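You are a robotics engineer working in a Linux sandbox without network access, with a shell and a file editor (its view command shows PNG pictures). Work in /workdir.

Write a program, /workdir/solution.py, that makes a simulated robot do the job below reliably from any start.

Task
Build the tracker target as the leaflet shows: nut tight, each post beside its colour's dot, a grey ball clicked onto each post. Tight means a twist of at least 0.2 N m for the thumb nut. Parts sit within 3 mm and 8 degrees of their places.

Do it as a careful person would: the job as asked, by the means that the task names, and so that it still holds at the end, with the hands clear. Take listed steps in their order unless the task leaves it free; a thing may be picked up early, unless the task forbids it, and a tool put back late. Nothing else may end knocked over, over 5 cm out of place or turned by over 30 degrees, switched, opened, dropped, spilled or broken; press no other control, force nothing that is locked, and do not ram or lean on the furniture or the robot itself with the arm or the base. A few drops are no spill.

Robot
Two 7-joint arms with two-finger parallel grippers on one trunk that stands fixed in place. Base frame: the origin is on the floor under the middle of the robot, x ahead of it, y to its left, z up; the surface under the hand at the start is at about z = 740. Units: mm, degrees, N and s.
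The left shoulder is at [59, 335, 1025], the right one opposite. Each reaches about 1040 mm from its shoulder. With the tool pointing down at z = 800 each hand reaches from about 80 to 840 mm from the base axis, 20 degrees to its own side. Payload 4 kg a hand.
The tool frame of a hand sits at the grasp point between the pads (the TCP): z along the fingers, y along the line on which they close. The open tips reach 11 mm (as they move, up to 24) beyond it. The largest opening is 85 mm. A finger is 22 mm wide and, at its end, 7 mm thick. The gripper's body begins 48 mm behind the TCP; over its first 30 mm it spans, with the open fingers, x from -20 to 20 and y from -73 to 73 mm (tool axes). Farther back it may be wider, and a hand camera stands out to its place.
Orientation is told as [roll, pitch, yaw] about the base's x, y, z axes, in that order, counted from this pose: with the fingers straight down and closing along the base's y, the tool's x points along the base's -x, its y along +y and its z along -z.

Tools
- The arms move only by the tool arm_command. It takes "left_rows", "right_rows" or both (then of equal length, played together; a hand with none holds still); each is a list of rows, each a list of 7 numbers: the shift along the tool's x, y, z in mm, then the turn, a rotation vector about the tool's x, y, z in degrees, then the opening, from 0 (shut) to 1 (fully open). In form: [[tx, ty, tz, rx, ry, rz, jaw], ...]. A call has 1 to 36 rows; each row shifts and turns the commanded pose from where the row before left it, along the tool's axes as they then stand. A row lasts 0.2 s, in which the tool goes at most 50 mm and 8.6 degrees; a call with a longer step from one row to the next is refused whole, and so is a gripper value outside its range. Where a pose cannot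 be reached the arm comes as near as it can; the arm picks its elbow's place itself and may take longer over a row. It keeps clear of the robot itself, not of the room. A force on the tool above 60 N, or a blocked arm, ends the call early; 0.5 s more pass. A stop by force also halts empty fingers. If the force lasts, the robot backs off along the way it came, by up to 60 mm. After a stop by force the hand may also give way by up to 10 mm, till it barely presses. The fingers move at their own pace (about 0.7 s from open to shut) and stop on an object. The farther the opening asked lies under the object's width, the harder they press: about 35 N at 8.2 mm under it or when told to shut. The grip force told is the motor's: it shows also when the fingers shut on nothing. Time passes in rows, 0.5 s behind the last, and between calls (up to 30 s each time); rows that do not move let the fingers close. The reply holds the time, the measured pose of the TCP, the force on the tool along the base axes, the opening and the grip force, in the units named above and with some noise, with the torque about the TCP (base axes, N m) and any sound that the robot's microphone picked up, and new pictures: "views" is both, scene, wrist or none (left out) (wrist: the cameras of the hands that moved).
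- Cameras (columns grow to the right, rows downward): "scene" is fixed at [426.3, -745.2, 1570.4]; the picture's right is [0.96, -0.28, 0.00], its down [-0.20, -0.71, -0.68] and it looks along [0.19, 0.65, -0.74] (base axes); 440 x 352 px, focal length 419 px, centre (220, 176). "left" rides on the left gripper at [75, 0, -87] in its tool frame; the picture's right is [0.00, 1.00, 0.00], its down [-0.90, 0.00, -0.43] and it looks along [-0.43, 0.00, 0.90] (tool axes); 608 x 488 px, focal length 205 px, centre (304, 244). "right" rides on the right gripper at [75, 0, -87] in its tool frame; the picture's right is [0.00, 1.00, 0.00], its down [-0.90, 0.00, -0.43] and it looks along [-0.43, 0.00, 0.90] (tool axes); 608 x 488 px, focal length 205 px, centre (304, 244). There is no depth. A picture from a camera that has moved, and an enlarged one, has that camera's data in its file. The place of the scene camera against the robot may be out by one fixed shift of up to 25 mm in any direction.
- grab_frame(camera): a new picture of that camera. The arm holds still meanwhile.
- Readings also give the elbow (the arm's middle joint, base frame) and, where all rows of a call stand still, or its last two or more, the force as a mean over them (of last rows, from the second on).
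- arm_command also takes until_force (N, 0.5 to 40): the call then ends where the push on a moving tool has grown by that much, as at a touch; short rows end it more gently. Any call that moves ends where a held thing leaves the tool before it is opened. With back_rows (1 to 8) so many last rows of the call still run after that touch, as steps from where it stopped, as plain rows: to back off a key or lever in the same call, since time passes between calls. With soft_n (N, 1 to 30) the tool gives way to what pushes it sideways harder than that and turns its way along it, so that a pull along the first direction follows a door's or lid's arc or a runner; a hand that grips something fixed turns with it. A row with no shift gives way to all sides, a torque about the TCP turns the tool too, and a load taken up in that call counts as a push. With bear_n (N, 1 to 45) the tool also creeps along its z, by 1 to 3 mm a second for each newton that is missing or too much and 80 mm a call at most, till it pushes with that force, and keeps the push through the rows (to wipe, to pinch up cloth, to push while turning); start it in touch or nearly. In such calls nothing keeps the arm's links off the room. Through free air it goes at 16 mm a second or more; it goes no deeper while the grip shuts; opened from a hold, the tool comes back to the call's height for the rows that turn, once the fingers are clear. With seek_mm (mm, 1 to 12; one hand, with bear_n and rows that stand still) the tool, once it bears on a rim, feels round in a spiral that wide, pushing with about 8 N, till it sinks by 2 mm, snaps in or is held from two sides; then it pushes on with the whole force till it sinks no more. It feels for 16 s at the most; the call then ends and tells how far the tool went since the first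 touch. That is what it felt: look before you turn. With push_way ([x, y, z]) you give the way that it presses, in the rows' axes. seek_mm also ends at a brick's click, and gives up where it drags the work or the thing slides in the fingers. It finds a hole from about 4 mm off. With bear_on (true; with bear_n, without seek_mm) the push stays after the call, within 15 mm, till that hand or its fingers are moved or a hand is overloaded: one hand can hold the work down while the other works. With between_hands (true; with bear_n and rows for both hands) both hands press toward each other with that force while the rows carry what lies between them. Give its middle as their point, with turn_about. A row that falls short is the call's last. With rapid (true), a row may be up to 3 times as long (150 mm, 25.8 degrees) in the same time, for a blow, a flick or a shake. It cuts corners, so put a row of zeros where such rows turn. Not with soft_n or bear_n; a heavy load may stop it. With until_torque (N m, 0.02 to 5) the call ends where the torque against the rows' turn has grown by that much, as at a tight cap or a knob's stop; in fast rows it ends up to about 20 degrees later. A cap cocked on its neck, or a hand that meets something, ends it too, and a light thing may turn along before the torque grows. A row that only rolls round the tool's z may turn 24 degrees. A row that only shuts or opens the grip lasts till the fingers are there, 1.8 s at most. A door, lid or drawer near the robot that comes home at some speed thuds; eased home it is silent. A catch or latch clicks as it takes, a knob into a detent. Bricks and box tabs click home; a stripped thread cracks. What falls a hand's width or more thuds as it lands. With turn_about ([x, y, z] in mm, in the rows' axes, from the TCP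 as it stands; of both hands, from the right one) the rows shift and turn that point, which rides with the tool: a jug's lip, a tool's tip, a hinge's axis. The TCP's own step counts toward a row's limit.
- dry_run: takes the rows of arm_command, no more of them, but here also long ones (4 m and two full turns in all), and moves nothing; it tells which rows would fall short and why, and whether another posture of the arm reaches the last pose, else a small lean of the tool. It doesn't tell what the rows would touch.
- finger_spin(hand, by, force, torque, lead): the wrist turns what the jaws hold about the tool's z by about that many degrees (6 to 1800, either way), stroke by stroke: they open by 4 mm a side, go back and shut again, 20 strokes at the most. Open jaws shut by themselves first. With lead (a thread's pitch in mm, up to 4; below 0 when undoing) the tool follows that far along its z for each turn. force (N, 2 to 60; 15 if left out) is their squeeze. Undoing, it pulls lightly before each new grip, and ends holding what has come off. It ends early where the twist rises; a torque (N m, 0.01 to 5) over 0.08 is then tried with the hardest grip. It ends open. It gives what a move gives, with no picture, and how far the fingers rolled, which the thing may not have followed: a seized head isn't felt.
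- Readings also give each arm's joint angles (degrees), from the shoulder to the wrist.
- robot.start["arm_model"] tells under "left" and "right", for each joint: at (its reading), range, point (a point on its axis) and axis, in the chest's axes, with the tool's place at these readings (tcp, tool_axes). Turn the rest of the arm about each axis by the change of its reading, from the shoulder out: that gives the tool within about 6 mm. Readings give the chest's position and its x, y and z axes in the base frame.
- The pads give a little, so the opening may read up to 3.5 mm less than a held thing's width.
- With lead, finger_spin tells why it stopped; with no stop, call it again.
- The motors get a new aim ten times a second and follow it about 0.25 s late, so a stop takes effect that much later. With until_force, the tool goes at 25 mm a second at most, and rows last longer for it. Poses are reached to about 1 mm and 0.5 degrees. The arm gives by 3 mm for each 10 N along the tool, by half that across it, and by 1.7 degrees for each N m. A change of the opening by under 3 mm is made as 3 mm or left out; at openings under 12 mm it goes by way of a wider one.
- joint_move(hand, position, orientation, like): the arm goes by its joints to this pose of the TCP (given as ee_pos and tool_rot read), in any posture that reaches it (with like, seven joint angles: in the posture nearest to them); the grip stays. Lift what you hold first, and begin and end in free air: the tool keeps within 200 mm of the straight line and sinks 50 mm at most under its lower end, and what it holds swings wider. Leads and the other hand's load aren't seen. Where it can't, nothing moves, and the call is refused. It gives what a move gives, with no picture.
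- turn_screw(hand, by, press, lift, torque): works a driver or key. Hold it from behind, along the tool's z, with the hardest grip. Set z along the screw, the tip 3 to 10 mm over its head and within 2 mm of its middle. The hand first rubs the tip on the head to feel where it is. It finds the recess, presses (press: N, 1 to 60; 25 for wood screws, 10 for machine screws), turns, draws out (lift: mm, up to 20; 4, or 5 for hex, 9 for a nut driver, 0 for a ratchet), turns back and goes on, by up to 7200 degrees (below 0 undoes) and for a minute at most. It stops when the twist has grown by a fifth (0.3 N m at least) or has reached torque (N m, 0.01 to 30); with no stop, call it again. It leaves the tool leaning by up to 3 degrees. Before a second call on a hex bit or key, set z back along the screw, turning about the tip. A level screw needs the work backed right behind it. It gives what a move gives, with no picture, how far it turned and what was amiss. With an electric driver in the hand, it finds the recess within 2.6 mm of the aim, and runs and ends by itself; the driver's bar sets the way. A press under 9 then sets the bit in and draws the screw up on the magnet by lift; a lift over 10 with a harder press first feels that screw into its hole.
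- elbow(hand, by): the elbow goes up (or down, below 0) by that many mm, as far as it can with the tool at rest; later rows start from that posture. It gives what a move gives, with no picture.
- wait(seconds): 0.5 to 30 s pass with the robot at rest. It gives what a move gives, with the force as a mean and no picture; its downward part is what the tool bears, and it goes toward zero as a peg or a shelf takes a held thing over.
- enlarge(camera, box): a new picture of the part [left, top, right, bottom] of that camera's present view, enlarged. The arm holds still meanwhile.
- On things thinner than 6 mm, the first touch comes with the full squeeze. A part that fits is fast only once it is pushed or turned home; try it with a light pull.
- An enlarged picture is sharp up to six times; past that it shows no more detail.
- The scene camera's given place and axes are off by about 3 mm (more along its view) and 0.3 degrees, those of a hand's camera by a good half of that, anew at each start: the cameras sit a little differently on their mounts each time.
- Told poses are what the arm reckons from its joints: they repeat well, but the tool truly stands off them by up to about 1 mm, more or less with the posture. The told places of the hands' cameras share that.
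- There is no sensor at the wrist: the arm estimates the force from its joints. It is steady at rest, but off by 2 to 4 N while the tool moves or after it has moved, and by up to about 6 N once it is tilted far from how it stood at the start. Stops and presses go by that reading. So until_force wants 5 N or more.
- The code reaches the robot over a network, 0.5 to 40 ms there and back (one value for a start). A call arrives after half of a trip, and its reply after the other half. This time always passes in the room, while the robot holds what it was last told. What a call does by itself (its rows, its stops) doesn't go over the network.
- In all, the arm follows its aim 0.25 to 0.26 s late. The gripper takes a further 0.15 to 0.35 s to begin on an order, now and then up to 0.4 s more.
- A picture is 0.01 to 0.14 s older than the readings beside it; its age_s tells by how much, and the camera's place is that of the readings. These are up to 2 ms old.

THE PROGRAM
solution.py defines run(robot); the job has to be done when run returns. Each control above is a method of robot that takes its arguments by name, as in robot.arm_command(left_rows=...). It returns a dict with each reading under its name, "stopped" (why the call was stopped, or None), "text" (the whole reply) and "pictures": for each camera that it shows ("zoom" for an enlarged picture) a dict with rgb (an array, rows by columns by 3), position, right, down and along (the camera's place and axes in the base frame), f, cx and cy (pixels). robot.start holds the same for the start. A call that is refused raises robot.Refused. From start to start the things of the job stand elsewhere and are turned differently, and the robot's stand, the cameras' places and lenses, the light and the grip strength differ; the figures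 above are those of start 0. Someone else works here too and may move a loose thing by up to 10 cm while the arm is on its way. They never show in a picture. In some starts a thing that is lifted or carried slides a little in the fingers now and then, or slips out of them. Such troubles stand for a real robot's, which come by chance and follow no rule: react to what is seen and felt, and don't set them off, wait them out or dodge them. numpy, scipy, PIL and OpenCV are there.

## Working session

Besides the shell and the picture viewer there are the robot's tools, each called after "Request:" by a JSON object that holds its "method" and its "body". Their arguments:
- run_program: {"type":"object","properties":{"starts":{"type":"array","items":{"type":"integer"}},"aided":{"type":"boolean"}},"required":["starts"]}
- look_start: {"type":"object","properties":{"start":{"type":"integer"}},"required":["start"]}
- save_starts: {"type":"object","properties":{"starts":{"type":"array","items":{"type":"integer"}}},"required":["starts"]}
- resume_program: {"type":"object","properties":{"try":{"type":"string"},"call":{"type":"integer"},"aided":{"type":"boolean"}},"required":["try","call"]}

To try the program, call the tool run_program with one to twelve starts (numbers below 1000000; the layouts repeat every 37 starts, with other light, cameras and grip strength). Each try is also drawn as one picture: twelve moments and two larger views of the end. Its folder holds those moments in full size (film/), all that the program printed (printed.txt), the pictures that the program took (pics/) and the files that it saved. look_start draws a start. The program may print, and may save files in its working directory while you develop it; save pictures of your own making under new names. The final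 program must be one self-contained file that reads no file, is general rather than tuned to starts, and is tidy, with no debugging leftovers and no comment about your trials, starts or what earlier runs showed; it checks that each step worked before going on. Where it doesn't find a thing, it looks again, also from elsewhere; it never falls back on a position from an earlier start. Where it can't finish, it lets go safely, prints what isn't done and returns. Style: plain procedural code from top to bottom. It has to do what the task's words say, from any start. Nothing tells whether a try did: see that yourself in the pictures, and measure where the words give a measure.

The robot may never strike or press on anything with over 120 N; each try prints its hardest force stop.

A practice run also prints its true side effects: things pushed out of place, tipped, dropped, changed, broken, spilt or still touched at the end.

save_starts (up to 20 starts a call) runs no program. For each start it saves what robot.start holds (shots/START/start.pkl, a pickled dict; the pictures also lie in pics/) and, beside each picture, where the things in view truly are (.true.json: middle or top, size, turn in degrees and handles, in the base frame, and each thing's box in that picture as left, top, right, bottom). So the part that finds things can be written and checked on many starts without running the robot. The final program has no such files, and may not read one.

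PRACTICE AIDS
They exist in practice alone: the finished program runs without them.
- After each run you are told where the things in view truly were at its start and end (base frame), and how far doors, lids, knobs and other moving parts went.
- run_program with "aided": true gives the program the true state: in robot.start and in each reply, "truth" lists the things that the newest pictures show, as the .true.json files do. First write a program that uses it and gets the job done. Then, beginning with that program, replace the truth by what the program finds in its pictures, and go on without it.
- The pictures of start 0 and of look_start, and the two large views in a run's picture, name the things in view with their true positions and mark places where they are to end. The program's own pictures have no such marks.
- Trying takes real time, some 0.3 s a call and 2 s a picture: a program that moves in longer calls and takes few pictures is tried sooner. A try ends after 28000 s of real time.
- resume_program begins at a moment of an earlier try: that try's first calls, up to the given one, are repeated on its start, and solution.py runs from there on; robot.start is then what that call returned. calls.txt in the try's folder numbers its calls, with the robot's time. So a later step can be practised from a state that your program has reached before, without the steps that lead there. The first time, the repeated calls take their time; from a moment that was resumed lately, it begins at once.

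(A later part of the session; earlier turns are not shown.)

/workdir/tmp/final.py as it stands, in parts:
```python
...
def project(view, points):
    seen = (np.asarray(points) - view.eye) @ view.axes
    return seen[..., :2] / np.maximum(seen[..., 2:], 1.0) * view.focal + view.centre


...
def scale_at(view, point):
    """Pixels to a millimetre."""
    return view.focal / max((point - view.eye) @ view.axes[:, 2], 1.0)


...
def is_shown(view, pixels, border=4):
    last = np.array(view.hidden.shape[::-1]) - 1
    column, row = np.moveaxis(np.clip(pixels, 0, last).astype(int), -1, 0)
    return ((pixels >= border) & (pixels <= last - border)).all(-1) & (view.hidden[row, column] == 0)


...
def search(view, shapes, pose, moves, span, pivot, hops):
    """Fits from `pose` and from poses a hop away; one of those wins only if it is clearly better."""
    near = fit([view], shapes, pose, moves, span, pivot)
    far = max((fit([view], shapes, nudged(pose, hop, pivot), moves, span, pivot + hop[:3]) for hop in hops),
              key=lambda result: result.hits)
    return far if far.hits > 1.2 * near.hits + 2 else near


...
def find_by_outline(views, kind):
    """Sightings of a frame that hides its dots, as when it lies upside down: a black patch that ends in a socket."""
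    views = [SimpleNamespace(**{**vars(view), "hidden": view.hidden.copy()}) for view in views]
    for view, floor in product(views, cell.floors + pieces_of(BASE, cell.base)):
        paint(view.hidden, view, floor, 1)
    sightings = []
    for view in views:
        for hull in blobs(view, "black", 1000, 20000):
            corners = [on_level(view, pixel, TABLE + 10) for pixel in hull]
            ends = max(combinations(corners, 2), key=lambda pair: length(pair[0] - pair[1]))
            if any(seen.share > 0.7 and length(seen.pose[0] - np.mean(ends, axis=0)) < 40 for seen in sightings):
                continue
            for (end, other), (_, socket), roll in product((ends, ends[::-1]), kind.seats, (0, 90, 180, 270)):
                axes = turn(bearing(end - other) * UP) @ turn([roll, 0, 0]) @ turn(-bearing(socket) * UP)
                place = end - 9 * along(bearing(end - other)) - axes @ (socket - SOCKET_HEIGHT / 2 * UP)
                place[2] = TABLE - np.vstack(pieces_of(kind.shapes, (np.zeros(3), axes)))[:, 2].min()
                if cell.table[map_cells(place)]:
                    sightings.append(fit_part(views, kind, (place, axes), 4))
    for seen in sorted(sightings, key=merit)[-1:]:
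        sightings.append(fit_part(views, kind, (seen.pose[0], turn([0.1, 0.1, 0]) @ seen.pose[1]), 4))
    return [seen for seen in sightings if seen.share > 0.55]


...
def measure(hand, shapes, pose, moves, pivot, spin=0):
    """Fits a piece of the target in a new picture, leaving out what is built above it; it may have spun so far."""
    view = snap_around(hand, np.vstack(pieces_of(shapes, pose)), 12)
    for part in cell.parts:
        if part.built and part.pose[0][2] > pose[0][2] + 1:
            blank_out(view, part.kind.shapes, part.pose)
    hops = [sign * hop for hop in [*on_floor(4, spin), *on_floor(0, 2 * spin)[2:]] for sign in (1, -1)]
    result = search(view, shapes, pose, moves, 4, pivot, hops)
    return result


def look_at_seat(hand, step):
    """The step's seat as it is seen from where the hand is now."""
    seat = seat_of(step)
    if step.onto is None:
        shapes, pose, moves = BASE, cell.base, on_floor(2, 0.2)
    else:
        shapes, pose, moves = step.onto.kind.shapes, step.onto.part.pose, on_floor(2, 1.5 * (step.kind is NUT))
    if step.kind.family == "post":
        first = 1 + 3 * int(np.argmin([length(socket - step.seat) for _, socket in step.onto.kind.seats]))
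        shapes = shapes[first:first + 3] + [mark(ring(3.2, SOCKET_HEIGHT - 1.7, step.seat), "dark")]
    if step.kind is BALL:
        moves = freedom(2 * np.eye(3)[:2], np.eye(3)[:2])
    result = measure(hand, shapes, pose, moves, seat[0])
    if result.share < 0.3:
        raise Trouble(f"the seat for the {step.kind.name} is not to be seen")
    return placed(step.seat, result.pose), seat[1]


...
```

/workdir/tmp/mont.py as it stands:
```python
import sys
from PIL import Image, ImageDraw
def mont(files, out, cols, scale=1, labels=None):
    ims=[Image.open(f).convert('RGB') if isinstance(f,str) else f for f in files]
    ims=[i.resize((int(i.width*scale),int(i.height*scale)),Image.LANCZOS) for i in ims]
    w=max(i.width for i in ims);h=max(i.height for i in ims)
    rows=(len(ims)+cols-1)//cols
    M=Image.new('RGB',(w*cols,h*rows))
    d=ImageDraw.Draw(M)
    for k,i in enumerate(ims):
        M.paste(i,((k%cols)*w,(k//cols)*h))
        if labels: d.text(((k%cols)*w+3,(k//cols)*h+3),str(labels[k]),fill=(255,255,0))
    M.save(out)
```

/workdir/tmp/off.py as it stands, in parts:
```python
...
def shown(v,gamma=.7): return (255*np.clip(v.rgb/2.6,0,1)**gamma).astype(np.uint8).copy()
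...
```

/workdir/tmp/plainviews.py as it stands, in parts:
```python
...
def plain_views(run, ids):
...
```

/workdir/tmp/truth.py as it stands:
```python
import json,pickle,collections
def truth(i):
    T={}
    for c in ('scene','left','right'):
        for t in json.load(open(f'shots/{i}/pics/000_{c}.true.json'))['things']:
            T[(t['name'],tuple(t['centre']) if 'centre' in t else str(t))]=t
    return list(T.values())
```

```bash
cd /workdir; python - <<'E'
import re
p='src/h_look.py'; s=open(p).read()
old=s[s.index("    result = search(view, shapes, pose, moves, 4, pivot, hops)\n"):s.index("def look_at_seat")]
s=s.replace(old,"    return search(view, shapes, pose, moves, 4, pivot, hops)\n\n\n"); open(p,'w').write(s)
p='src/g_plan.py'; s=open(p).read(); open(p,'w').write(s.rstrip("\n")+"\n\n\n")
p='src/f_find.py'; s=open(p).read(); open(p,'w').write(s.replace("seen.share > 0.55]","seen.share > 0.5]"))
E
tmp/final.sh; cp tmp/final.py solution.py; cp tmp/final.py tmp/sol_final2.py; rm -rf tmp/src_final2; cp -r src tmp/src_final2; python -m pyflakes solution.py 2>&1 | head; md5sum solution.py
```

```text
1744 tmp/final.py
python3.13: No module named pyflakes
f4061fde299893e4bb3722718a7cde50  solution.py
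```

Request:
{"method": "run_program", "body": {"starts": [110,111,112,113,114,115]}}

```text
start 110: the program ran to its end; ended at 2730 s after 1151 calls; force stops 0; side effects: none; picture: runs/056_start110/film.png
truly, at the start (base frame, mm): short spacer middle [532.0, 90.0, 750.0], turned -111.0 degrees; four-armed star middle [755.0, 375.0, 748.0], turned 60.0 degrees; long spacer middle [693.0, -112.0, 755.0], turned 70.0 degrees; two-armed bar middle [771.0, 75.0, 748.0], turned -102.0 degrees; long post middle [637.0, 355.0, 784.0], turned -90.0 degrees; medium post middle [583.0, 305.0, 774.0], turned -90.0 degrees; short post middle [598.0, 212.0, 760.0], turned -135.0 degrees; medium post middle [637.0, 305.0, 774.0], turned -90.0 degrees; long post middle [637.0, 255.0, 784.0], turned -90.0 degrees; short post middle [515.0, 238.0, 760.0], turned -20.0 degrees; thumb nut middle [713.0, -186.0, 747.0], turned -127.0 degrees; marker ball middle [442.0, -221.0, 752.0], turned 94.0 degrees; marker ball middle [527.0, -302.0, 752.0], turned -85.0 degrees; marker ball middle [373.0, -331.0, 752.0], turned -32.0 degrees; marker ball middle [637.0, -245.0, 760.0], turned -90.0 degrees; marker ball middle [732.0, -310.0, 748.0], turned 25.0 degrees
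truly, at the end (base frame, mm): short spacer middle [625.0, 6.0, 766.0], turned -95.0 degrees; four-armed star middle [627.0, 7.0, 784.0], turned -90.0 degrees; long spacer middle [625.0, 6.0, 807.0], turned 101.0 degrees; two-armed bar middle [628.0, 6.0, 830.0], turned -91.0 degrees; long post middle [683.0, 0.0, 866.0], turned -121.0 degrees; medium post middle [672.0, 60.0, 810.0], turned -120.0 degrees; short post middle [589.0, 83.0, 800.0], turned -75.0 degrees; medium post middle [583.0, -45.0, 810.0], turned -75.0 degrees; long post middle [660.0, -69.0, 820.0], turned -105.0 degrees; short post middle [574.0, 13.0, 846.0], turned -36.0 degrees; thumb nut middle [625.0, 5.0, 845.0], turned -145.0 degrees; marker ball middle [660.0, -69.0, 867.0], turned 108.0 degrees; marker ball middle [672.0, 60.0, 847.0], turned -25.0 degrees; marker ball middle [574.0, 13.0, 873.0], turned -3.0 degrees; marker ball middle [589.0, 83.0, 827.0], turned -60.0 degrees; marker ball middle [732.0, -310.0, 748.0], turned 25.0 degrees
ball on the green post on the bar: neither hand can get at the ball
ball on the green post on the bar: neither hand can get at the ball
ball on the green post on the bar: neither hand can get at the ball
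ball on the green post on the bar: neither hand can get at the ball
ball on the green post on the bar: neither hand can get at the ball
ball on the green post on the bar: neither hand can get at the ball
ball on the green post on the bar: neither hand can get at the ball
ball on the green post on the bar: neither hand can get at the ball
ball on the green post on the bar: neither hand can get at the ball
ball on the green post on the bar: neither hand can get at the ball
ball on the green post on the bar: neither hand can get at the ball
ball on the green post on the bar: neither hand can get at the ball
ball on the green post on the bar: neither hand can get at the ball
ball on the green post on the bar: neither hand can get at the ball
ball on the green post on the bar: no ball is to be seen
ball on the green post on the bar: neither hand can get at the ball
Not done: ball on the green post on the bar

start 111: the program ran to its end; ended at 2152 s after 862 calls; force stops 0; side effects: none; picture: runs/056_start111/film.png
truly, at the start (base frame, mm): short spacer middle [600.0, 195.0, 750.0], turned -64.0 degrees; four-armed star middle [869.0, 206.0, 748.0], turned 10.0 degrees; long spacer middle [599.0, -123.0, 755.0], turned 125.0 degrees; two-armed bar middle [824.0, -42.0, 748.0], turned 178.0 degrees; long post middle [737.0, 255.0, 784.0], turned -90.0 degrees; medium post middle [683.0, 205.0, 774.0], turned -90.0 degrees; short post middle [585.0, 86.0, 760.0], turned -7.0 degrees; medium post middle [737.0, 205.0, 774.0], turned -90.0 degrees; long post middle [737.0, 155.0, 784.0], turned -90.0 degrees; short post middle [520.0, 332.0, 760.0], turned 151.0 degrees; thumb nut middle [799.0, -197.0, 747.0], turned 132.0 degrees;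 marker ball middle [637.0, -203.0, 752.0], turned 83.0 degrees; marker ball middle [537.0, -338.0, 752.0], turned -130.0 degrees; marker ball middle [715.0, -412.0, 760.0], turned -172.0 degrees; marker ball middle [693.0, -199.0, 752.0], turned -55.0 degrees; marker ball middle [659.0, -268.0, 752.0], turned -74.0 degrees
truly, at the end (base frame, mm): short spacer middle [725.0, -95.0, 766.0], turned -79.0 degrees; four-armed star middle [727.0, -93.0, 784.0], turned -90.0 degrees; long spacer middle [725.0, -94.0, 807.0], turned 68.0 degrees; two-armed bar middle [728.0, -95.0, 830.0], turned -90.0 degrees; long post middle [737.0, 255.0, 784.0], turned -90.0 degrees; medium post middle [683.0, 205.0, 774.0], turned -90.0 degrees; short post middle [585.0, 86.0, 760.0], turned -7.0 degrees; medium post middle [737.0, 205.0, 774.0], turned -90.0 degrees; long post middle [737.0, 155.0, 784.0], turned -90.0 degrees; short post middle [520.0, 332.0, 760.0], turned 151.0 degrees; thumb nut middle [655.0, -75.0, 754.0], turned -88.0 degrees; marker ball middle [637.0, -203.0, 752.0], turned 83.0 degrees; marker ball middle [537.0, -338.0, 752.0], turned -130.0 degrees; marker ball middle [715.0, -412.0, 760.0], turned -172.0 degrees; marker ball middle [693.0, -199.0, 752.0], turned -55.0 degrees; marker ball middle [659.0, -268.0, 752.0], turned -74.0 degrees
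star on the stem: the star is no longer between the fingers
long spacer on the stem: the long spacer is no longer between the fingers
thumb nut tight: the thumb nut is no longer between the fingers
thumb nut tight: the thumb nut is no longer between the fingers
thumb nut tight: the thumb nut is not where it was seen
thumb nut tight: the thumb nut is not where it was seen
thumb nut tight: the thumb nut is not where it was seen
thumb nut tight: the thumb nut is not where it was seen
thumb nut tight: the thumb nut is not where it was seen
thumb nut tight: the thumb nut is not where it was seen
thumb nut tight: the thumb nut is not where it was seen
thumb nut tight: the thumb nut is not where it was seen
thumb nut tight: the thumb nut is not where it was seen
thumb nut tight: the thumb nut is not where it was seen
Not done: thumb nut tight; red post on the star; blue post on the star; blue post on the star; green post on the star; red post on the bar; green post on the bar; ball on the red post on the star; ball on the blue post on the star; ball on the blue post on the star; ball on the green post on the star; ball on the red post on the bar; ball on the green post on the bar

start 112: the program ran to its end; ended at 1108 s after 503 calls; force stops 0; side effects: none; picture: runs/056_start112/film.png
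truly, at the start (base frame, mm): short spacer middle [523.0, 311.0, 750.0], turned -24.0 degrees; four-armed star middle [828.0, 98.0, 748.0], turned -90.0 degrees; long spacer middle [815.0, -307.0, 755.0], turned -43.0 degrees; two-armed bar middle [629.0, -203.0, 748.0], turned -17.0 degrees; long post middle [687.0, 305.0, 784.0], turned -90.0 degrees; medium post middle [633.0, 255.0, 774.0], turned -90.0 degrees; short post middle [490.0, 92.0, 760.0], turned -80.0 degrees; medium post middle [687.0, 255.0, 774.0], turned -90.0 degrees; long post middle [687.0, 205.0, 784.0], turned -90.0 degrees; short post middle [652.0, 340.0, 760.0], turned -123.0 degrees; thumb nut middle [779.0, -179.0, 747.0], turned 16.0 degrees; marker ball middle [555.0, -283.0, 752.0], turned 65.0 degrees; marker ball middle [515.0, -260.0, 752.0], turned 165.0 degrees; marker ball middle [568.0, -334.0, 752.0], turned -153.0 degrees; marker ball middle [697.0, -236.0, 752.0], turned -97.0 degrees; marker ball middle [769.0, -223.0, 752.0], turned -75.0 degrees
truly, at the end (base frame, mm): short spacer middle [675.0, -45.0, 766.0], turned -54.0 degrees; four-armed star middle [677.0, -43.0, 784.0], turned -91.0 degrees; long spacer middle [675.0, -44.0, 807.0], turned -44.0 degrees; two-armed bar middle [678.0, -44.0, 830.0], turned -91.0 degrees; long post middle [733.0, -50.0, 866.0], turned -122.0 degrees; medium post middle [723.0, 9.0, 810.0], turned -107.0 degrees; short post middle [641.0, 34.0, 800.0], turned -96.0 degrees; medium post middle [632.0, -94.0, 810.0], turned -62.0 degrees; long post middle [708.0, -119.0, 820.0], turned -107.0 degrees; short post middle [624.0, -37.0, 846.0], turned -64.0 degrees; thumb nut middle [675.0, -45.0, 845.0], turned -37.0 degrees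; marker ball middle [733.0, -50.0, 913.0], turned 78.0 degrees; marker ball middle [723.0, 10.0, 847.0], turned -167.0 degrees; marker ball middle [708.0, -119.0, 867.0], turned -140.0 degrees; marker ball middle [641.0, 34.0, 827.0], turned -142.0 degrees; marker ball middle [632.0, -94.0, 847.0], turned -62.0 degrees
The tracker target is built.

start 113: the program ran to its end; ended at 1396 s after 602 calls; force stops 0; side effects: none; picture: runs/056_start113/film.png
truly, at the start (base frame, mm): short spacer middle [454.0, 171.0, 750.0], turned 171.0 degrees; four-armed star middle [770.0, 141.0, 748.0], turned -95.0 degrees; long spacer middle [702.0, -211.0, 755.0], turned 151.0 degrees; two-armed bar middle [782.0, -201.0, 748.0], turned 158.0 degrees; long post middle [637.0, 305.0, 784.0], turned -90.0 degrees; medium post middle [583.0, 255.0, 774.0], turned -90.0 degrees; short post middle [481.0, 31.0, 760.0], turned -142.0 degrees; medium post middle [637.0, 255.0, 774.0], turned -90.0 degrees; long post middle [637.0, 205.0, 784.0], turned -90.0 degrees; short post middle [500.0, 383.0, 760.0], turned 12.0 degrees; thumb nut middle [771.0, -67.0, 747.0], turned -165.0 degrees; marker ball middle [482.0, -178.0, 752.0], turned -70.0 degrees; marker ball middle [546.0, -320.0, 748.0], turned -14.0 degrees; marker ball middle [474.0, -362.0, 752.0], turned 107.0 degrees; marker ball middle [689.0, -266.0, 752.0], turned 96.0 degrees; marker ball middle [599.0, -338.0, 760.0], turned 158.0 degrees
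truly, at the end (base frame, mm): short spacer middle [625.0, -45.0, 766.0], turned 126.0 degrees; four-armed star middle [627.0, -43.0, 784.0], turned -91.0 degrees; long spacer middle [626.0, -45.0, 807.0], turned -152.0 degrees; two-armed bar middle [628.0, -45.0, 830.0], turned -91.0 degrees; long post middle [659.0, -119.0, 820.0], turned -120.0 degrees; medium post middle [672.0, 10.0, 810.0], turned -106.0 degrees; short post middle [574.0, -37.0, 846.0], turned -158.0 degrees; medium post middle [582.0, -94.0, 810.0], turned -91.0 degrees; long post middle [683.0, -51.0, 866.0], turned -107.0 degrees; short post middle [590.0, 34.0, 800.0], turned -19.0 degrees; thumb nut middle [625.0, -45.0, 845.0], turned 144.0 degrees; marker ball middle [659.0, -119.0, 867.0], turned -70.0 degrees; marker ball middle [683.0, -51.0, 913.0], turned 102.0 degrees; marker ball middle [590.0, 34.0, 827.0], turned 135.0 degrees; marker ball middle [574.0, -37.0, 873.0], turned 125.0 degrees; marker ball middle [582.0, -94.0, 847.0], turned -173.0 degrees
long spacer on the stem: the long spacer seems to have left its place
The tracker target is built.

start 114: the program ran to its end; ended at 1287 s after 567 calls; force stops 0; side effects: none; picture: runs/056_start114/film.png
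truly, at the start (base frame, mm): short spacer middle [343.0, -30.0, 750.0], turned -30.0 degrees; four-armed star middle [705.0, 137.0, 748.0], turned 22.0 degrees; long spacer middle [712.0, -205.0, 755.0], turned -19.0 degrees; two-armed bar middle [396.0, -236.0, 748.0], turned -172.0 degrees; long post middle [587.0, 205.0, 784.0], turned -90.0 degrees; medium post middle [533.0, 155.0, 774.0], turned -90.0 degrees; short post middle [468.0, -32.0, 760.0], turned -48.0 degrees; medium post middle [587.0, 155.0, 774.0], turned -90.0 degrees; long post middle [587.0, 105.0, 784.0], turned -90.0 degrees; short post middle [359.0, 80.0, 760.0], turned -81.0 degrees; thumb nut middle [609.0, -252.0, 747.0], turned 25.0 degrees; marker ball middle [458.0, -336.0, 752.0], turned -53.0 degrees; marker ball middle [411.0, -413.0, 752.0], turned -29.0 degrees; marker ball middle [420.0, -499.0, 752.0], turned -135.0 degrees; marker ball middle [587.0, -395.0, 760.0], turned -90.0 degrees; marker ball middle [587.0, -445.0, 760.0], turned -90.0 degrees
truly, at the end (base frame, mm): short spacer middle [576.0, -145.0, 766.0], turned -15.0 degrees; four-armed star middle [577.0, -143.0, 784.0], turned -90.0 degrees; long spacer middle [575.0, -145.0, 807.0], turned -22.0 degrees; two-armed bar middle [578.0, -145.0, 830.0], turned -90.0 degrees; long post middle [632.0, -150.0, 866.0], turned -119.0 degrees; medium post middle [622.0, -90.0, 810.0], turned -104.0 degrees; short post middle [539.0, -67.0, 800.0], turned -49.0 degrees; long post middle [610.0, -219.0, 820.0], turned -120.0 degrees; short post middle [523.0, -138.0, 846.0], turned -81.0 degrees; thumb nut middle [575.0, -145.0, 845.0], turned 94.0 degrees; marker ball middle [622.0, -90.0, 847.0], turned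 -7.0 degrees; marker ball middle [610.0, -219.0, 867.0], turned 1.0 degrees; marker ball middle [632.0, -150.0, 913.0], turned -90.0 degrees; marker ball middle [539.0, -67.0, 827.0], turned -60.0 degrees; marker ball middle [533.0, -196.0, 847.0], turned -61.0 degrees; marker ball middle [523.0, -138.0, 873.0], turned 77.0 degrees
bar on the stem: the bar is no longer between the fingers
The tracker target is built.

start 115: the program ran to its end; ended at 1534 s after 666 calls; force stops 0; side effects: none; picture: runs/056_start115/film.png
truly, at the start (base frame, mm): short spacer middle [435.0, 161.0, 750.0], turned -177.0 degrees; four-armed star middle [743.0, 303.0, 748.0], turned -78.0 degrees; long spacer middle [445.0, 48.0, 755.0], turned 145.0 degrees; two-armed bar middle [729.0, -31.0, 748.0], turned -172.0 degrees; long post middle [587.0, 355.0, 784.0], turned -90.0 degrees; medium post middle [533.0, 305.0, 774.0], turned -90.0 degrees; short post middle [625.0, 168.0, 760.0], turned 62.0 degrees; medium post middle [587.0, 305.0, 774.0], turned -90.0 degrees; long post middle [587.0, 255.0, 784.0], turned -90.0 degrees; short post middle [533.0, 415.0, 760.0], turned 48.0 degrees; thumb nut middle [669.0, -157.0, 747.0], turned -6.0 degrees; marker ball middle [427.0, -169.0, 752.0], turned 29.0 degrees; marker ball middle [381.0, -237.0, 752.0], turned 120.0 degrees; marker ball middle [423.0, -363.0, 752.0], turned -57.0 degrees; marker ball middle [653.0, -203.0, 752.0], turned 145.0 degrees; marker ball middle [563.0, -288.0, 760.0], turned 80.0 degrees
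truly, at the end (base frame, mm): short spacer middle [574.0, 5.0, 766.0], turned 156.0 degrees; four-armed star middle [577.0, 7.0, 784.0], turned -90.0 degrees; long spacer middle [575.0, 5.0, 807.0], turned 157.0 degrees; two-armed bar middle [578.0, 6.0, 830.0], turned -91.0 degrees; long post middle [609.0, -69.0, 820.0], turned -121.0 degrees; medium post middle [622.0, 60.0, 810.0], turned -121.0 degrees; short post middle [524.0, 13.0, 846.0], turned 46.0 degrees; medium post middle [532.0, -45.0, 810.0], turned -88.0 degrees; long post middle [632.0, 0.0, 866.0], turned -106.0 degrees; short post middle [539.0, 84.0, 800.0], turned 3.0 degrees; thumb nut middle [575.0, 5.0, 845.0], turned -43.0 degrees; marker ball middle [633.0, 0.0, 913.0], turned -108.0 degrees; marker ball middle [524.0, 13.0, 873.0], turned 29.0 degrees; marker ball middle [609.0, -69.0, 867.0], turned -18.0 degrees; marker ball middle [539.0, 84.0, 827.0], turned 176.0 degrees; marker ball middle [622.0, 60.0, 847.0], turned 122.0 degrees
ball on the green post on the star: the ball is no longer between the fingers
ball on the red post on the bar: the ball is no longer between the fingers
The tracker target is built.
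```

View /workdir/runs/056_start110/film.png

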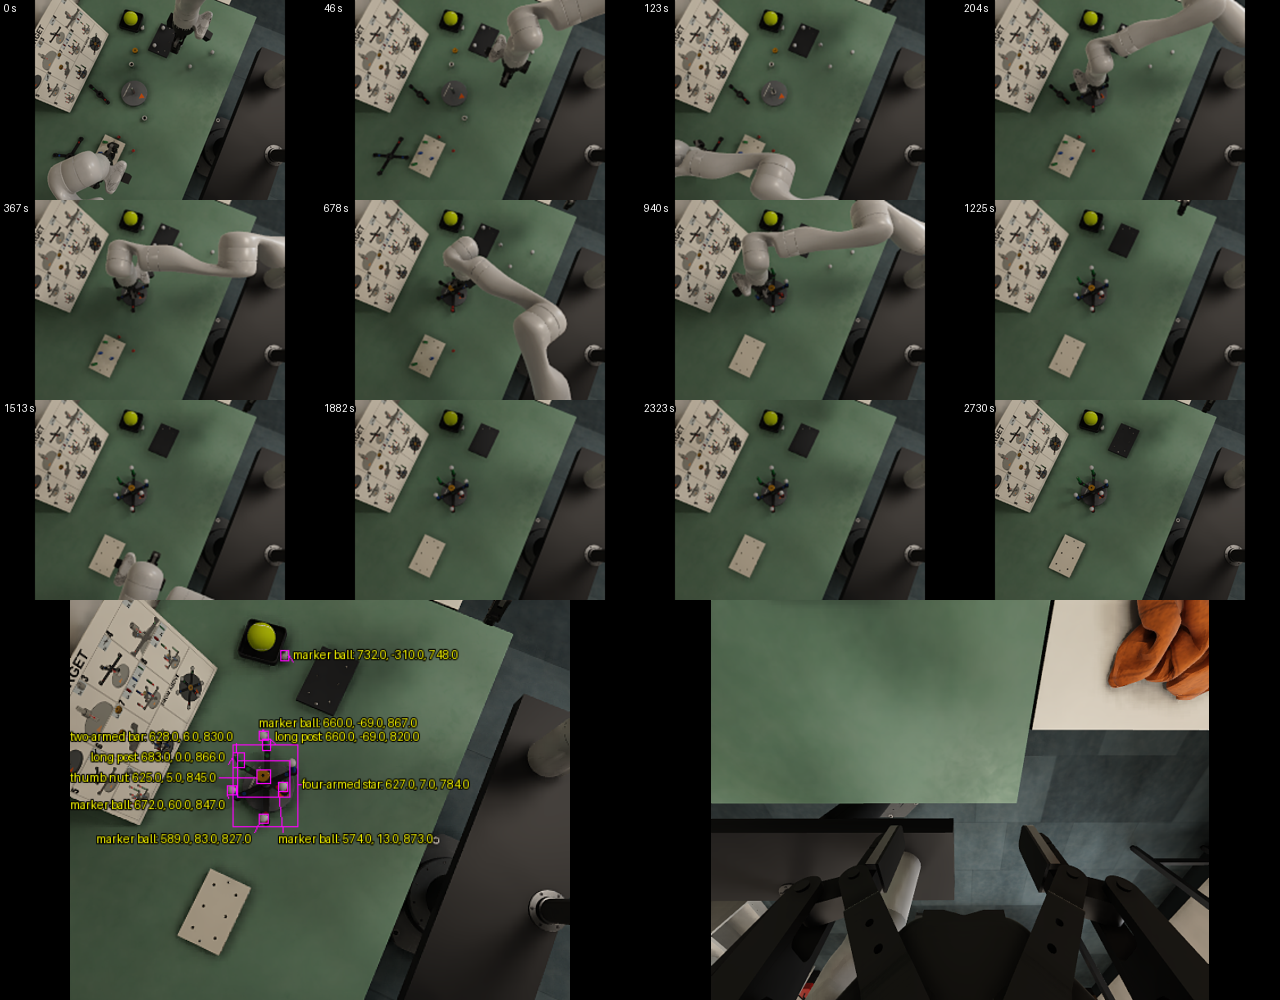

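```bash
cd /workdir; ls runs/056_start110 runs/056_start110/film; ls runs/056_start110/pics | wc -l; ls runs/056_start110/pics | tail -5; cat tmp/plainviews.py; cat tmp/off.py; cat tmp/devlog.py; tail -30 runs/056_start110/calls.txt | cut -c1-150
```

```text
runs/056_start110:
calls.txt
film
film.png
pics
printed.txt
solution.py

runs/056_start110/film:
00_0s.png
01_46s.png
02_123s.png
03_204s.png
04_367s.png
05_678s.png
06_940s.png
07_1225s.png
08_1513s.png
09_1882s.png
10_2323s.png
11_2730s.png
878
991_zoom.png
993_zoom.json
993_zoom.png
995_zoom.json
995_zoom.png
exec(open('/workdir/tmp/off.py').read())
import json
def plain_views(run, ids):
    cell.arms={h:SimpleNamespace(lens=np.zeros(3),gains=None,load=None,opening=85.) for h in SIDE}
    out=[]
    for i in ids:
        f=f'/workdir/runs/{run}/pics/{i:03d}_zoom.png'; p=json.load(open(f[:-4]+'.json')); p['rgb']=np.array(Image.open(f).convert('RGB'))
        h='left' if p['position'][1]>0 else 'right'; A=np.column_stack([p['right'],p['down'],p['along']])@LENS_AXES.T
        cell.reading={h+'_ee_pos':np.array(p['position'])-A@LENS,h+'_tool_rot':Rotation.from_matrix(A@READ_ZERO).as_euler('xyz',degrees=True),h+'_width':85.}
        v=make_view(h,p); v.id=i; out.append(v)
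    return out
import sys,glob,pickle,os; sys.path.insert(0,'/workdir/tmp')
from PIL import Image
from mont import mont
from truth import truth
for f in sorted(glob.glob('/workdir/src/[a-y]_*.py')): exec(compile(open(f).read(),f,'exec'),globals())
def log(*a): print(*[np.round(v,2).tolist() if isinstance(v,(np.ndarray,float,np.floating)) else v for v in a])
def load_views(run,ids=None,lens=None):
    V=pickle.load(open(f'/workdir/runs/{run}/views.pkl','rb'))
    F=sorted(glob.glob(f'/workdir/runs/{run}/pics/*_zoom.png'),key=lambda f:int(os.path.basename(f).split('_')[0]))
    cell.arms={h:SimpleNamespace(lens=np.zeros(3),gains=None,load=None,opening=85.) for h in SIDE}
    out=[]
    for d,f in zip(V,F):
        if ids is not None and d['id'] not in ids: continue
        cell.reading=d['reading']; cell.arms[d['hand']].lens=d['lens'] if lens is None else lens[d['hand']]
        raw=np.array(Image.open(f).convert('RGB'))
        v=make_view(d['hand'],dict(d['pic'],rgb=raw)); v.id=d['id']; v.hand=d['hand']; v.raw=raw; v.file=f
        out.append(v)
    return out
def shown(v,gamma=.7): return (255*np.clip(v.rgb/2.6,0,1)**gamma).astype(np.uint8).copy()
def draw(im,v,pts,col=(255,0,255)):
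    u=cv2.convexHull(np.clip(project(v,pts),-5000,5000).astype(np.float32)); cv2.polylines(im,[(u*16).astype(np.int32)],True,col,1,cv2.LINE_AA,4)
NAMES={'four-armed star':'star','two-armed bar':'bar','long post':'green post','medium post':'blue post','short post':'red post','marker ball':'ball'}
KINDS={k.name:k for k in STOCK}
def load_old(run):
    dd=pickle.load(open(f'/workdir/runs/{run}/data.pkl','rb'))
    cell.arms={h:SimpleNamespace(lens=np.zeros(3),gains=None,load=None,opening=85.) for h in SIDE}
    def mk(d):
        h=d['hand']; p=d['pic']; A=np.column_stack([p['right'],p['down'],p['along']])@LENS_AXES.T
        cell.reading={h+'_ee_pos':np.array(p['position'])-A@LENS,h+'_tool_rot':Rotation.from_matrix(A@READ_ZERO).as_euler('xyz',degrees=True),h+'_width':d['width']}
        v=make_view(h,p); v.hand=h; v.tag=d['tag']; return v
    for h in SIDE:
        calibrate(h,[mk(d) for d in dd['D'] if d['tag']=='fingers' and d['hand']==h])
    return [mk(d) for d in dd['D']],dd['T']
def overlay(v,shapes,pose,span=1,crop=None,up=1):
    im=shown(v,.6)
    if up>1: im=cv2.resize(im,None,fx=up,fy=up,interpolation=cv2.INTER_CUBIC)
    P,N,G,C=find_edges(v,shapes,pose,span); G=np.where(C>.2,G,np.nan); U=project(v,P); f=lambda u:tuple(int(x) for x in ((u+.5)*up-.5)*16)
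    for u,n,g in zip(U,N,G):
        cv2.circle(im,f(u),14,(255,0,255),-1,cv2.LINE_AA,4)
        if np.isfinite(g): cv2.circle(im,f(u+g*n),14,(255,255,0),-1,cv2.LINE_AA,4)
    im=Image.fromarray(im)
    if crop:
        a=np.vstack([project(v,placed(s.points,pose)) for s in shapes]); c=(a.min(0)+a.max(0))/2*up; r=np.ptp(a,axis=0).max()*up*.6
        im=im.crop([int(x) for x in (*(c-r),*(c+r))]).resize((crop,crop),Image.LANCZOS)
    return im
def residuals(views,shapes,pose,span=1):
    out=[]
    for s in shapes:
        if not s.colour: continue
        sh=[SimpleNamespace(**{**vars(o),'colour':o.colour if o is s else None}) for o in shapes]
        g=np.concatenate([np.where(e[3]>.2,e[2],np.nan)/scale_at(v,pose[0]) for v in views for e in [find_edges(v,sh,pose,span)]])
        out.append(f'{s.colour}:{np.nanmedian(g):.2f}({np.isfinite(g).sum()}/{len(g)})' if np.isfinite(g).any() else s.colour+':-')
    return ' '.join(out)
from scipy.optimize import least_squares
def parfit(items,make,x0,spans=(4,2,1,.7)):
    """items: list of (view,pose); each gets its own xy+yaw. make(x)->shapes"""
    x0=np.array(x0,float); n=len(x0); x=x0.copy(); poses=[p for v,p in items]
    for span in spans:
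        sh=make(x); obs=[]
        for k,(v,_) in enumerate(items):
            poses[k]=fit([v],sh,poses[k],on_floor(3,3),span).pose
            for i,s in enumerate(sh):
                if not s.colour: continue
                one=[SimpleNamespace(**{**vars(o),'colour':o.colour if o is s else None}) for o in sh]
                P,N,G,C=find_edges(v,one,poses[k],span); ok=C>.2
                if ok.any(): obs.append((k,i,N[ok],(project(v,P[ok])*N[ok]).sum(1)+G[ok]))
        def res(y):
            sh=make(y[:n]); q=y[n:].reshape(-1,3)
            ps=[(p[0]+[a[0],a[1],0],turn(a[2]*UP)@p[1]) for p,a in zip(poses,q)]
            return np.concatenate([((project(items[k][0],placed(sh[i].points,ps[k]))@N.T).max(0)-t)/1.0 for k,i,N,t in obs]+[(y[:n]-x0)*.05,y[n:]*.05])
        s=least_squares(res,np.r_[x,np.zeros(3*len(items))],loss='cauchy',f_scale=1.0,max_nfev=12); x=s.x[:n]
    return x,poses,np.median(abs(s.fun))
def survey_views(run):
    V=load_views(run); lens={}
    for h in SIDE:
        cell.arms[h].lens=np.zeros(3); calibrate(h,[v for v in V if v.focal>500 and v.hand==h]); lens[h]=cell.arms[h].lens
    return load_views(run,lens=lens)
def show_fits(run,ids=None,out='/workdir/tmp/a.png',cols=4,scale=.65,raw=False):
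    V={v.id:v for v in load_views(run,ids=ids)}; ims=[]; lab=[]
    F={f['id']:f for f in pickle.load(open(f'/workdir/runs/{run}/fits.pkl','rb'))}
    for i,v in V.items():
        if i in F and not raw:
            f=F[i]; v.eye,v.axes=f['eye'],f['axes']; v.hidden=np.unpackbits(f['hidden']).reshape(v.hidden.shape)
            im=overlay(v,f['shapes'],f['pose'],.8)
        else: im=Image.fromarray(shown(v,.6))
        ims.append(im); lab.append(i)
    mont(ims,out,cols,scale,lab)

def first_survey(run):
    D=pickle.load(open(f'/workdir/runs/{run}/views.pkl','rb'))[:20 if int(run[:3])<32 else 24]; ids=[d['id'] for d in D]
    V=load_views(run,ids); lens={}
    for h in SIDE:
        cell.arms[h].lens=np.zeros(3); calibrate(h,[v for v in V if v.focal>500 and v.hand==h]); lens[h]=cell.arms[h].lens
    return [v for v in load_views(run,ids,lens=lens) if v.focal<500],lens

import pickle, time
LOG = open('log.txt', 'w')
def log(*a): print(*[np.round(v,2).tolist() if isinstance(v,(np.ndarray,float,np.floating)) else v for v in a], file=LOG, flush=True)
VIEWS = []
_order = order
NCALL = [0]
TRUTH = {}
def order(name, **a):
    NCALL[0] += 1
    r = _order(name, **a)
    if r.get('truth'): TRUTH[NCALL[0]] = r['truth']; pickle.dump(TRUTH, open('truth.pkl', 'wb'))
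    if name != 'enlarge':
        h = a.get('hand') or ('left' if 'left_rows' in a else 'right')
        c = cell.reading
        hd, tl = heading_and_tilt(tool_pose(h)[1])
        extra = {k: v for k, v in a.items() if 'rows' not in k and k not in ('hand', 'like', 'position', 'orientation')}
        note = [l for l in r['text'].split('\n') if not l.startswith(('time', 'left_', 'right_', 'chest', 'left joints allow', 'right joints allow'))]
        if r['stopped']: note = ['STOP:' + str(r['stopped'])] + [l for l in note if str(r['stopped']) not in l]
        if 'push_way' in extra: extra['push_way'] = 1
        log(' ', NCALL[0], name[:5], h[0], c['time'], c[h+'_ee_pos'], round(float(wrap(hd)),1), round(float(tl),1), 'F', c[h+'_force'], 'w', c[h+'_width'], c[h+'_grasp_force'], [int(j) for j in c[h+'_joint angles']], extra or '', note or '')
    return r
_make_view = make_view
def make_view(hand, picture):
    v = _make_view(hand, picture)
    v.id = NCALL[0]
    VIEWS.append(dict(id=NCALL[0], hand=hand, pic={k: x for k, x in picture.items() if k != 'rgb'}, reading={k: x for k, x in cell.reading.items() if k not in ('pictures', 'text', 'arm_model')}, lens=cell.arms[hand].lens.copy()))
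    pickle.dump(VIEWS, open('views.pkl', 'wb'))
    return v

FITS = []
def DBG(view, shapes, pose):
    FITS.append(dict(id=view.id, shapes=shapes, pose=pose, eye=view.eye, axes=view.axes, hidden=np.packbits(view.hidden)))
    pickle.dump(FITS, open('fits.pkl', 'wb'))
1122 2667.8 s enlarge
1123 2671.4 s arm_command
1124 2671.4 s enlarge
1125 2674.8 s arm_command
1126 2674.8 s enlarge
1127 2679.9 s arm_command
1128 2679.9 s enlarge
1129 2683.2 s arm_command
1130 2683.3 s enlarge
1131 2686.9 s arm_command
1132 2686.9 s enlarge
1133 2692.3 s arm_command
1134 2692.3 s enlarge
1135 2695.9 s arm_command
1136 2695.9 s enlarge
1137 2699.2 s arm_command
1138 2699.3 s enlarge
1139 2710.7 s arm_command
1140 2710.7 s enlarge
1141 2713.0 s arm_command
1142 2713.0 s enlarge
1143 2718.9 s arm_command
1144 2718.9 s enlarge
1145 2719.0 s enlarge
1146 2719.1 s enlarge
1147 2719.2 s enlarge
1148 2719.3 s enlarge
1149 2719.4 s enlarge
1150 2724.9 s arm_command
1151 2730.0 s arm_command
```

```bash
cd /workdir; cat > tmp/a110.py <<'E'
exec(open('/workdir/tmp/plainviews.py').read())
run='056_start110'
ids=sorted(int(os.path.basename(f).split('_')[0]) for f in glob.glob(f'runs/{run}/pics/*_zoom.png'))
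print(ids[:26], ids[-30:])
V=plain_views(run,ids[:24])
ims=[];lab=[]
P=np.array([732,-310,750.])
for v in V:
    u=project(v,P)
    if v.focal<500 and is_shown(v,u,0):
        im=Image.fromarray(shown(v,.6)); r=110*scale_at(v,P)
        ims.append(im.crop([int(x) for x in (*(u-r),*(u+r))]).resize((400,400),Image.LANCZOS)); lab.append(v.id)
mont(ims,'tmp/a.png',3,1,lab)
E
python tmp/a110.py; cat runs/056_start111/printed.txt | head -3; tail -3 runs/056_start111/calls.txt; ls runs | grep -E "start(36|73|0|37|74)$"
```

```text
[6, 8, 9, 12, 14, 16, 17, 20, 22, 24, 25, 28, 32, 34, 35, 37, 40, 42, 43, 45, 48, 50, 51, 53, 60, 61] [1157, 1159, 1161, 1163, 1167, 1169, 1171, 1173, 1175, 1177, 1179, 1181, 1183, 1187, 1189, 1191, 1193, 1195, 1197, 1199, 1201, 1203, 1205, 1207, 1210, 1211, 1212, 1213, 1214, 1215]
star on the stem: the star is no longer between the fingers
long spacer on the stem: the long spacer is no longer between the fingers
thumb nut tight: the thumb nut is no longer between the fingers
860 2140.5 s enlarge
861 2146.7 s arm_command
862 2152.4 s arm_command
004_start0
005_start0
006_start0
007_start0
010_start0
010_start36
014_start0
015_start0
016_start0
017_start0
043_start74
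```

View /workdir/tmp/a.png

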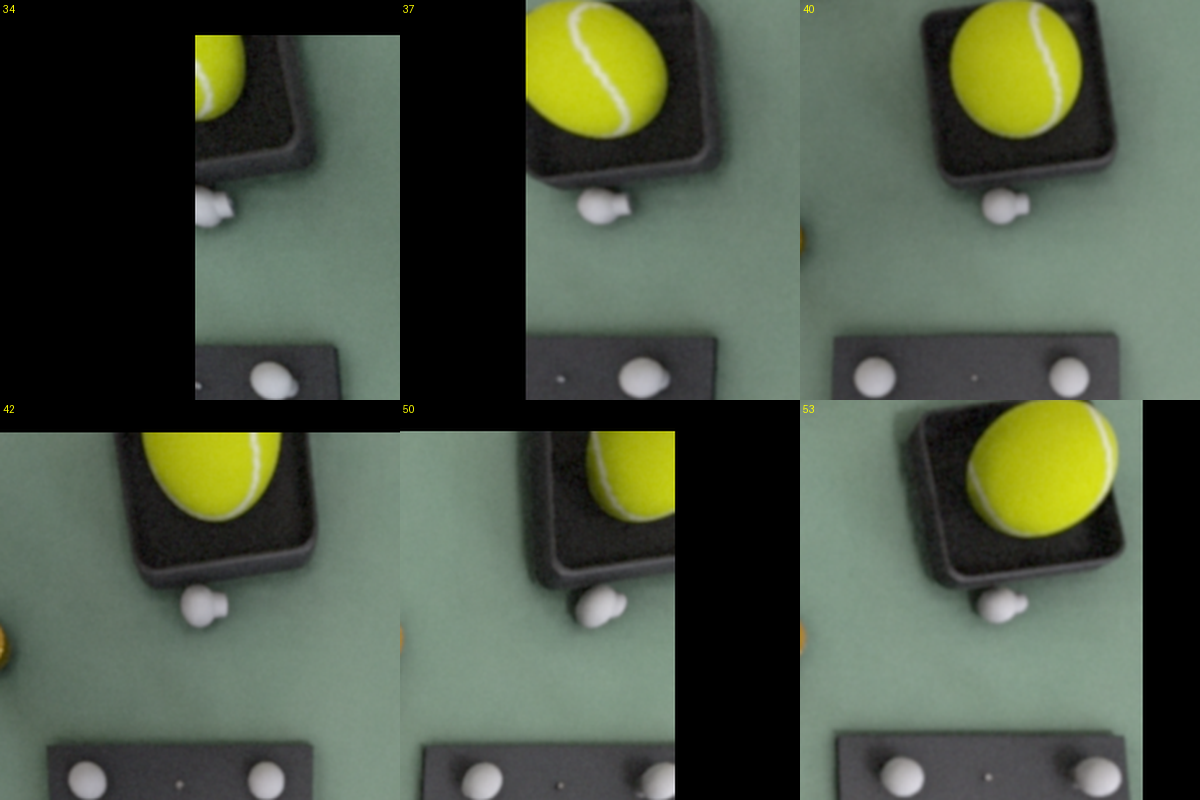

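View /workdir/runs/056_start111/film.png

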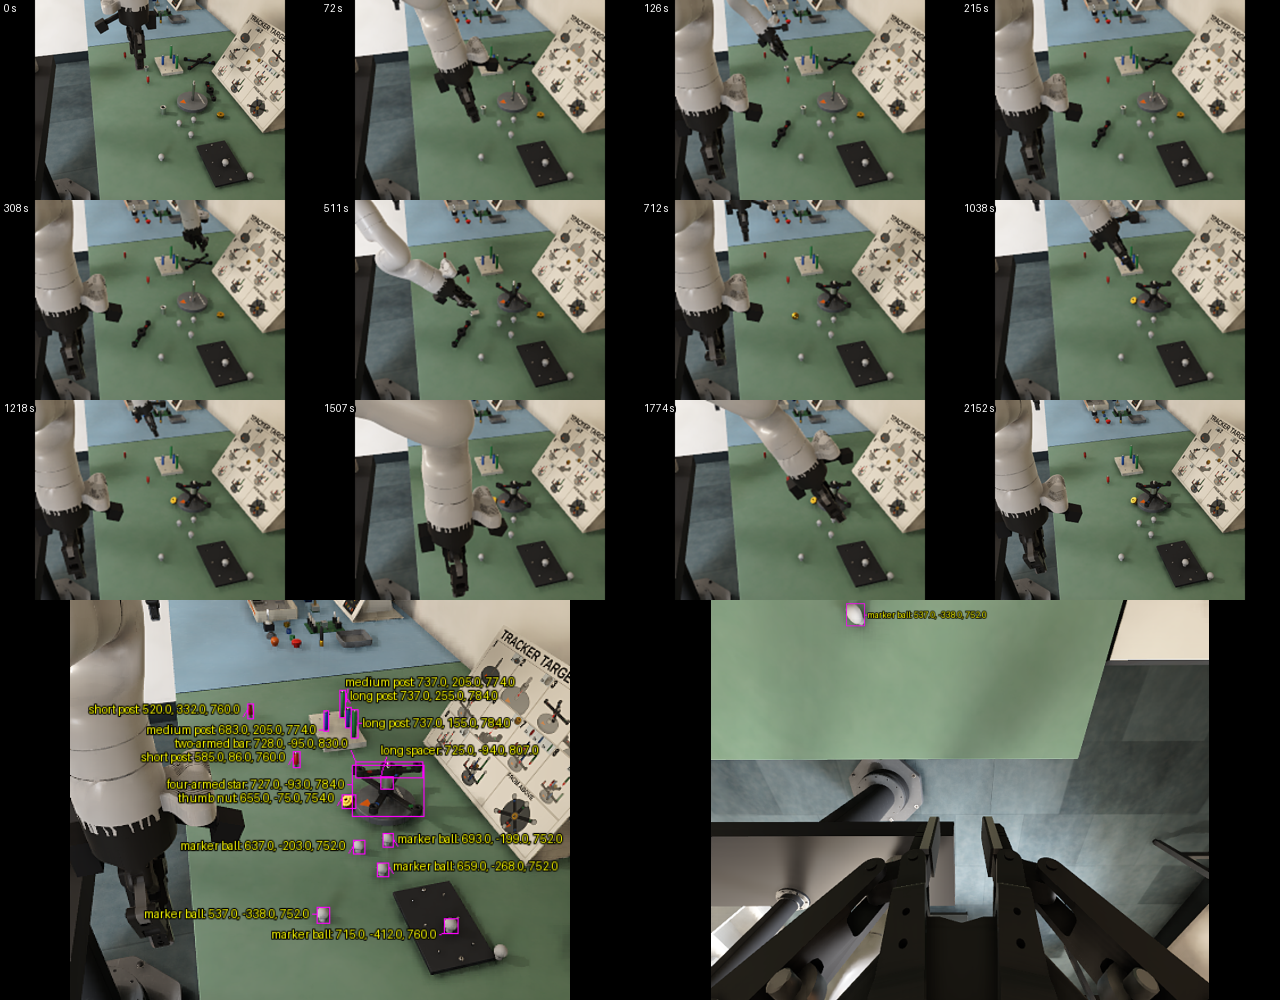

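```bash
cd /workdir; cat > tmp/a111.py <<'E'
exec(open('/workdir/tmp/plainviews.py').read())
run='056_start111'
ids=sorted(int(os.path.basename(f).split('_')[0]) for f in glob.glob(f'runs/{run}/pics/*_zoom.png'))
ids=ids[-75:]
V=plain_views(run,ids)
ims=[];lab=[]
P=np.array([655,-75,754.])
for v in V:
    u=project(v,P)
    if (u>0).all() and (u<[608,488]).all():
        im=Image.fromarray(shown(v,.6)); r=40*scale_at(v,P)
        ims.append(im.crop([int(x) for x in (*(u-r),*(u+r))]).resize((300,300),Image.LANCZOS)); lab.append(f'{v.id} f{v.focal:.0f}')
mont(ims[-16:],'tmp/a.png',4,1,lab[-16:])
E
python tmp/a111.py
```

```text
(no output)
```

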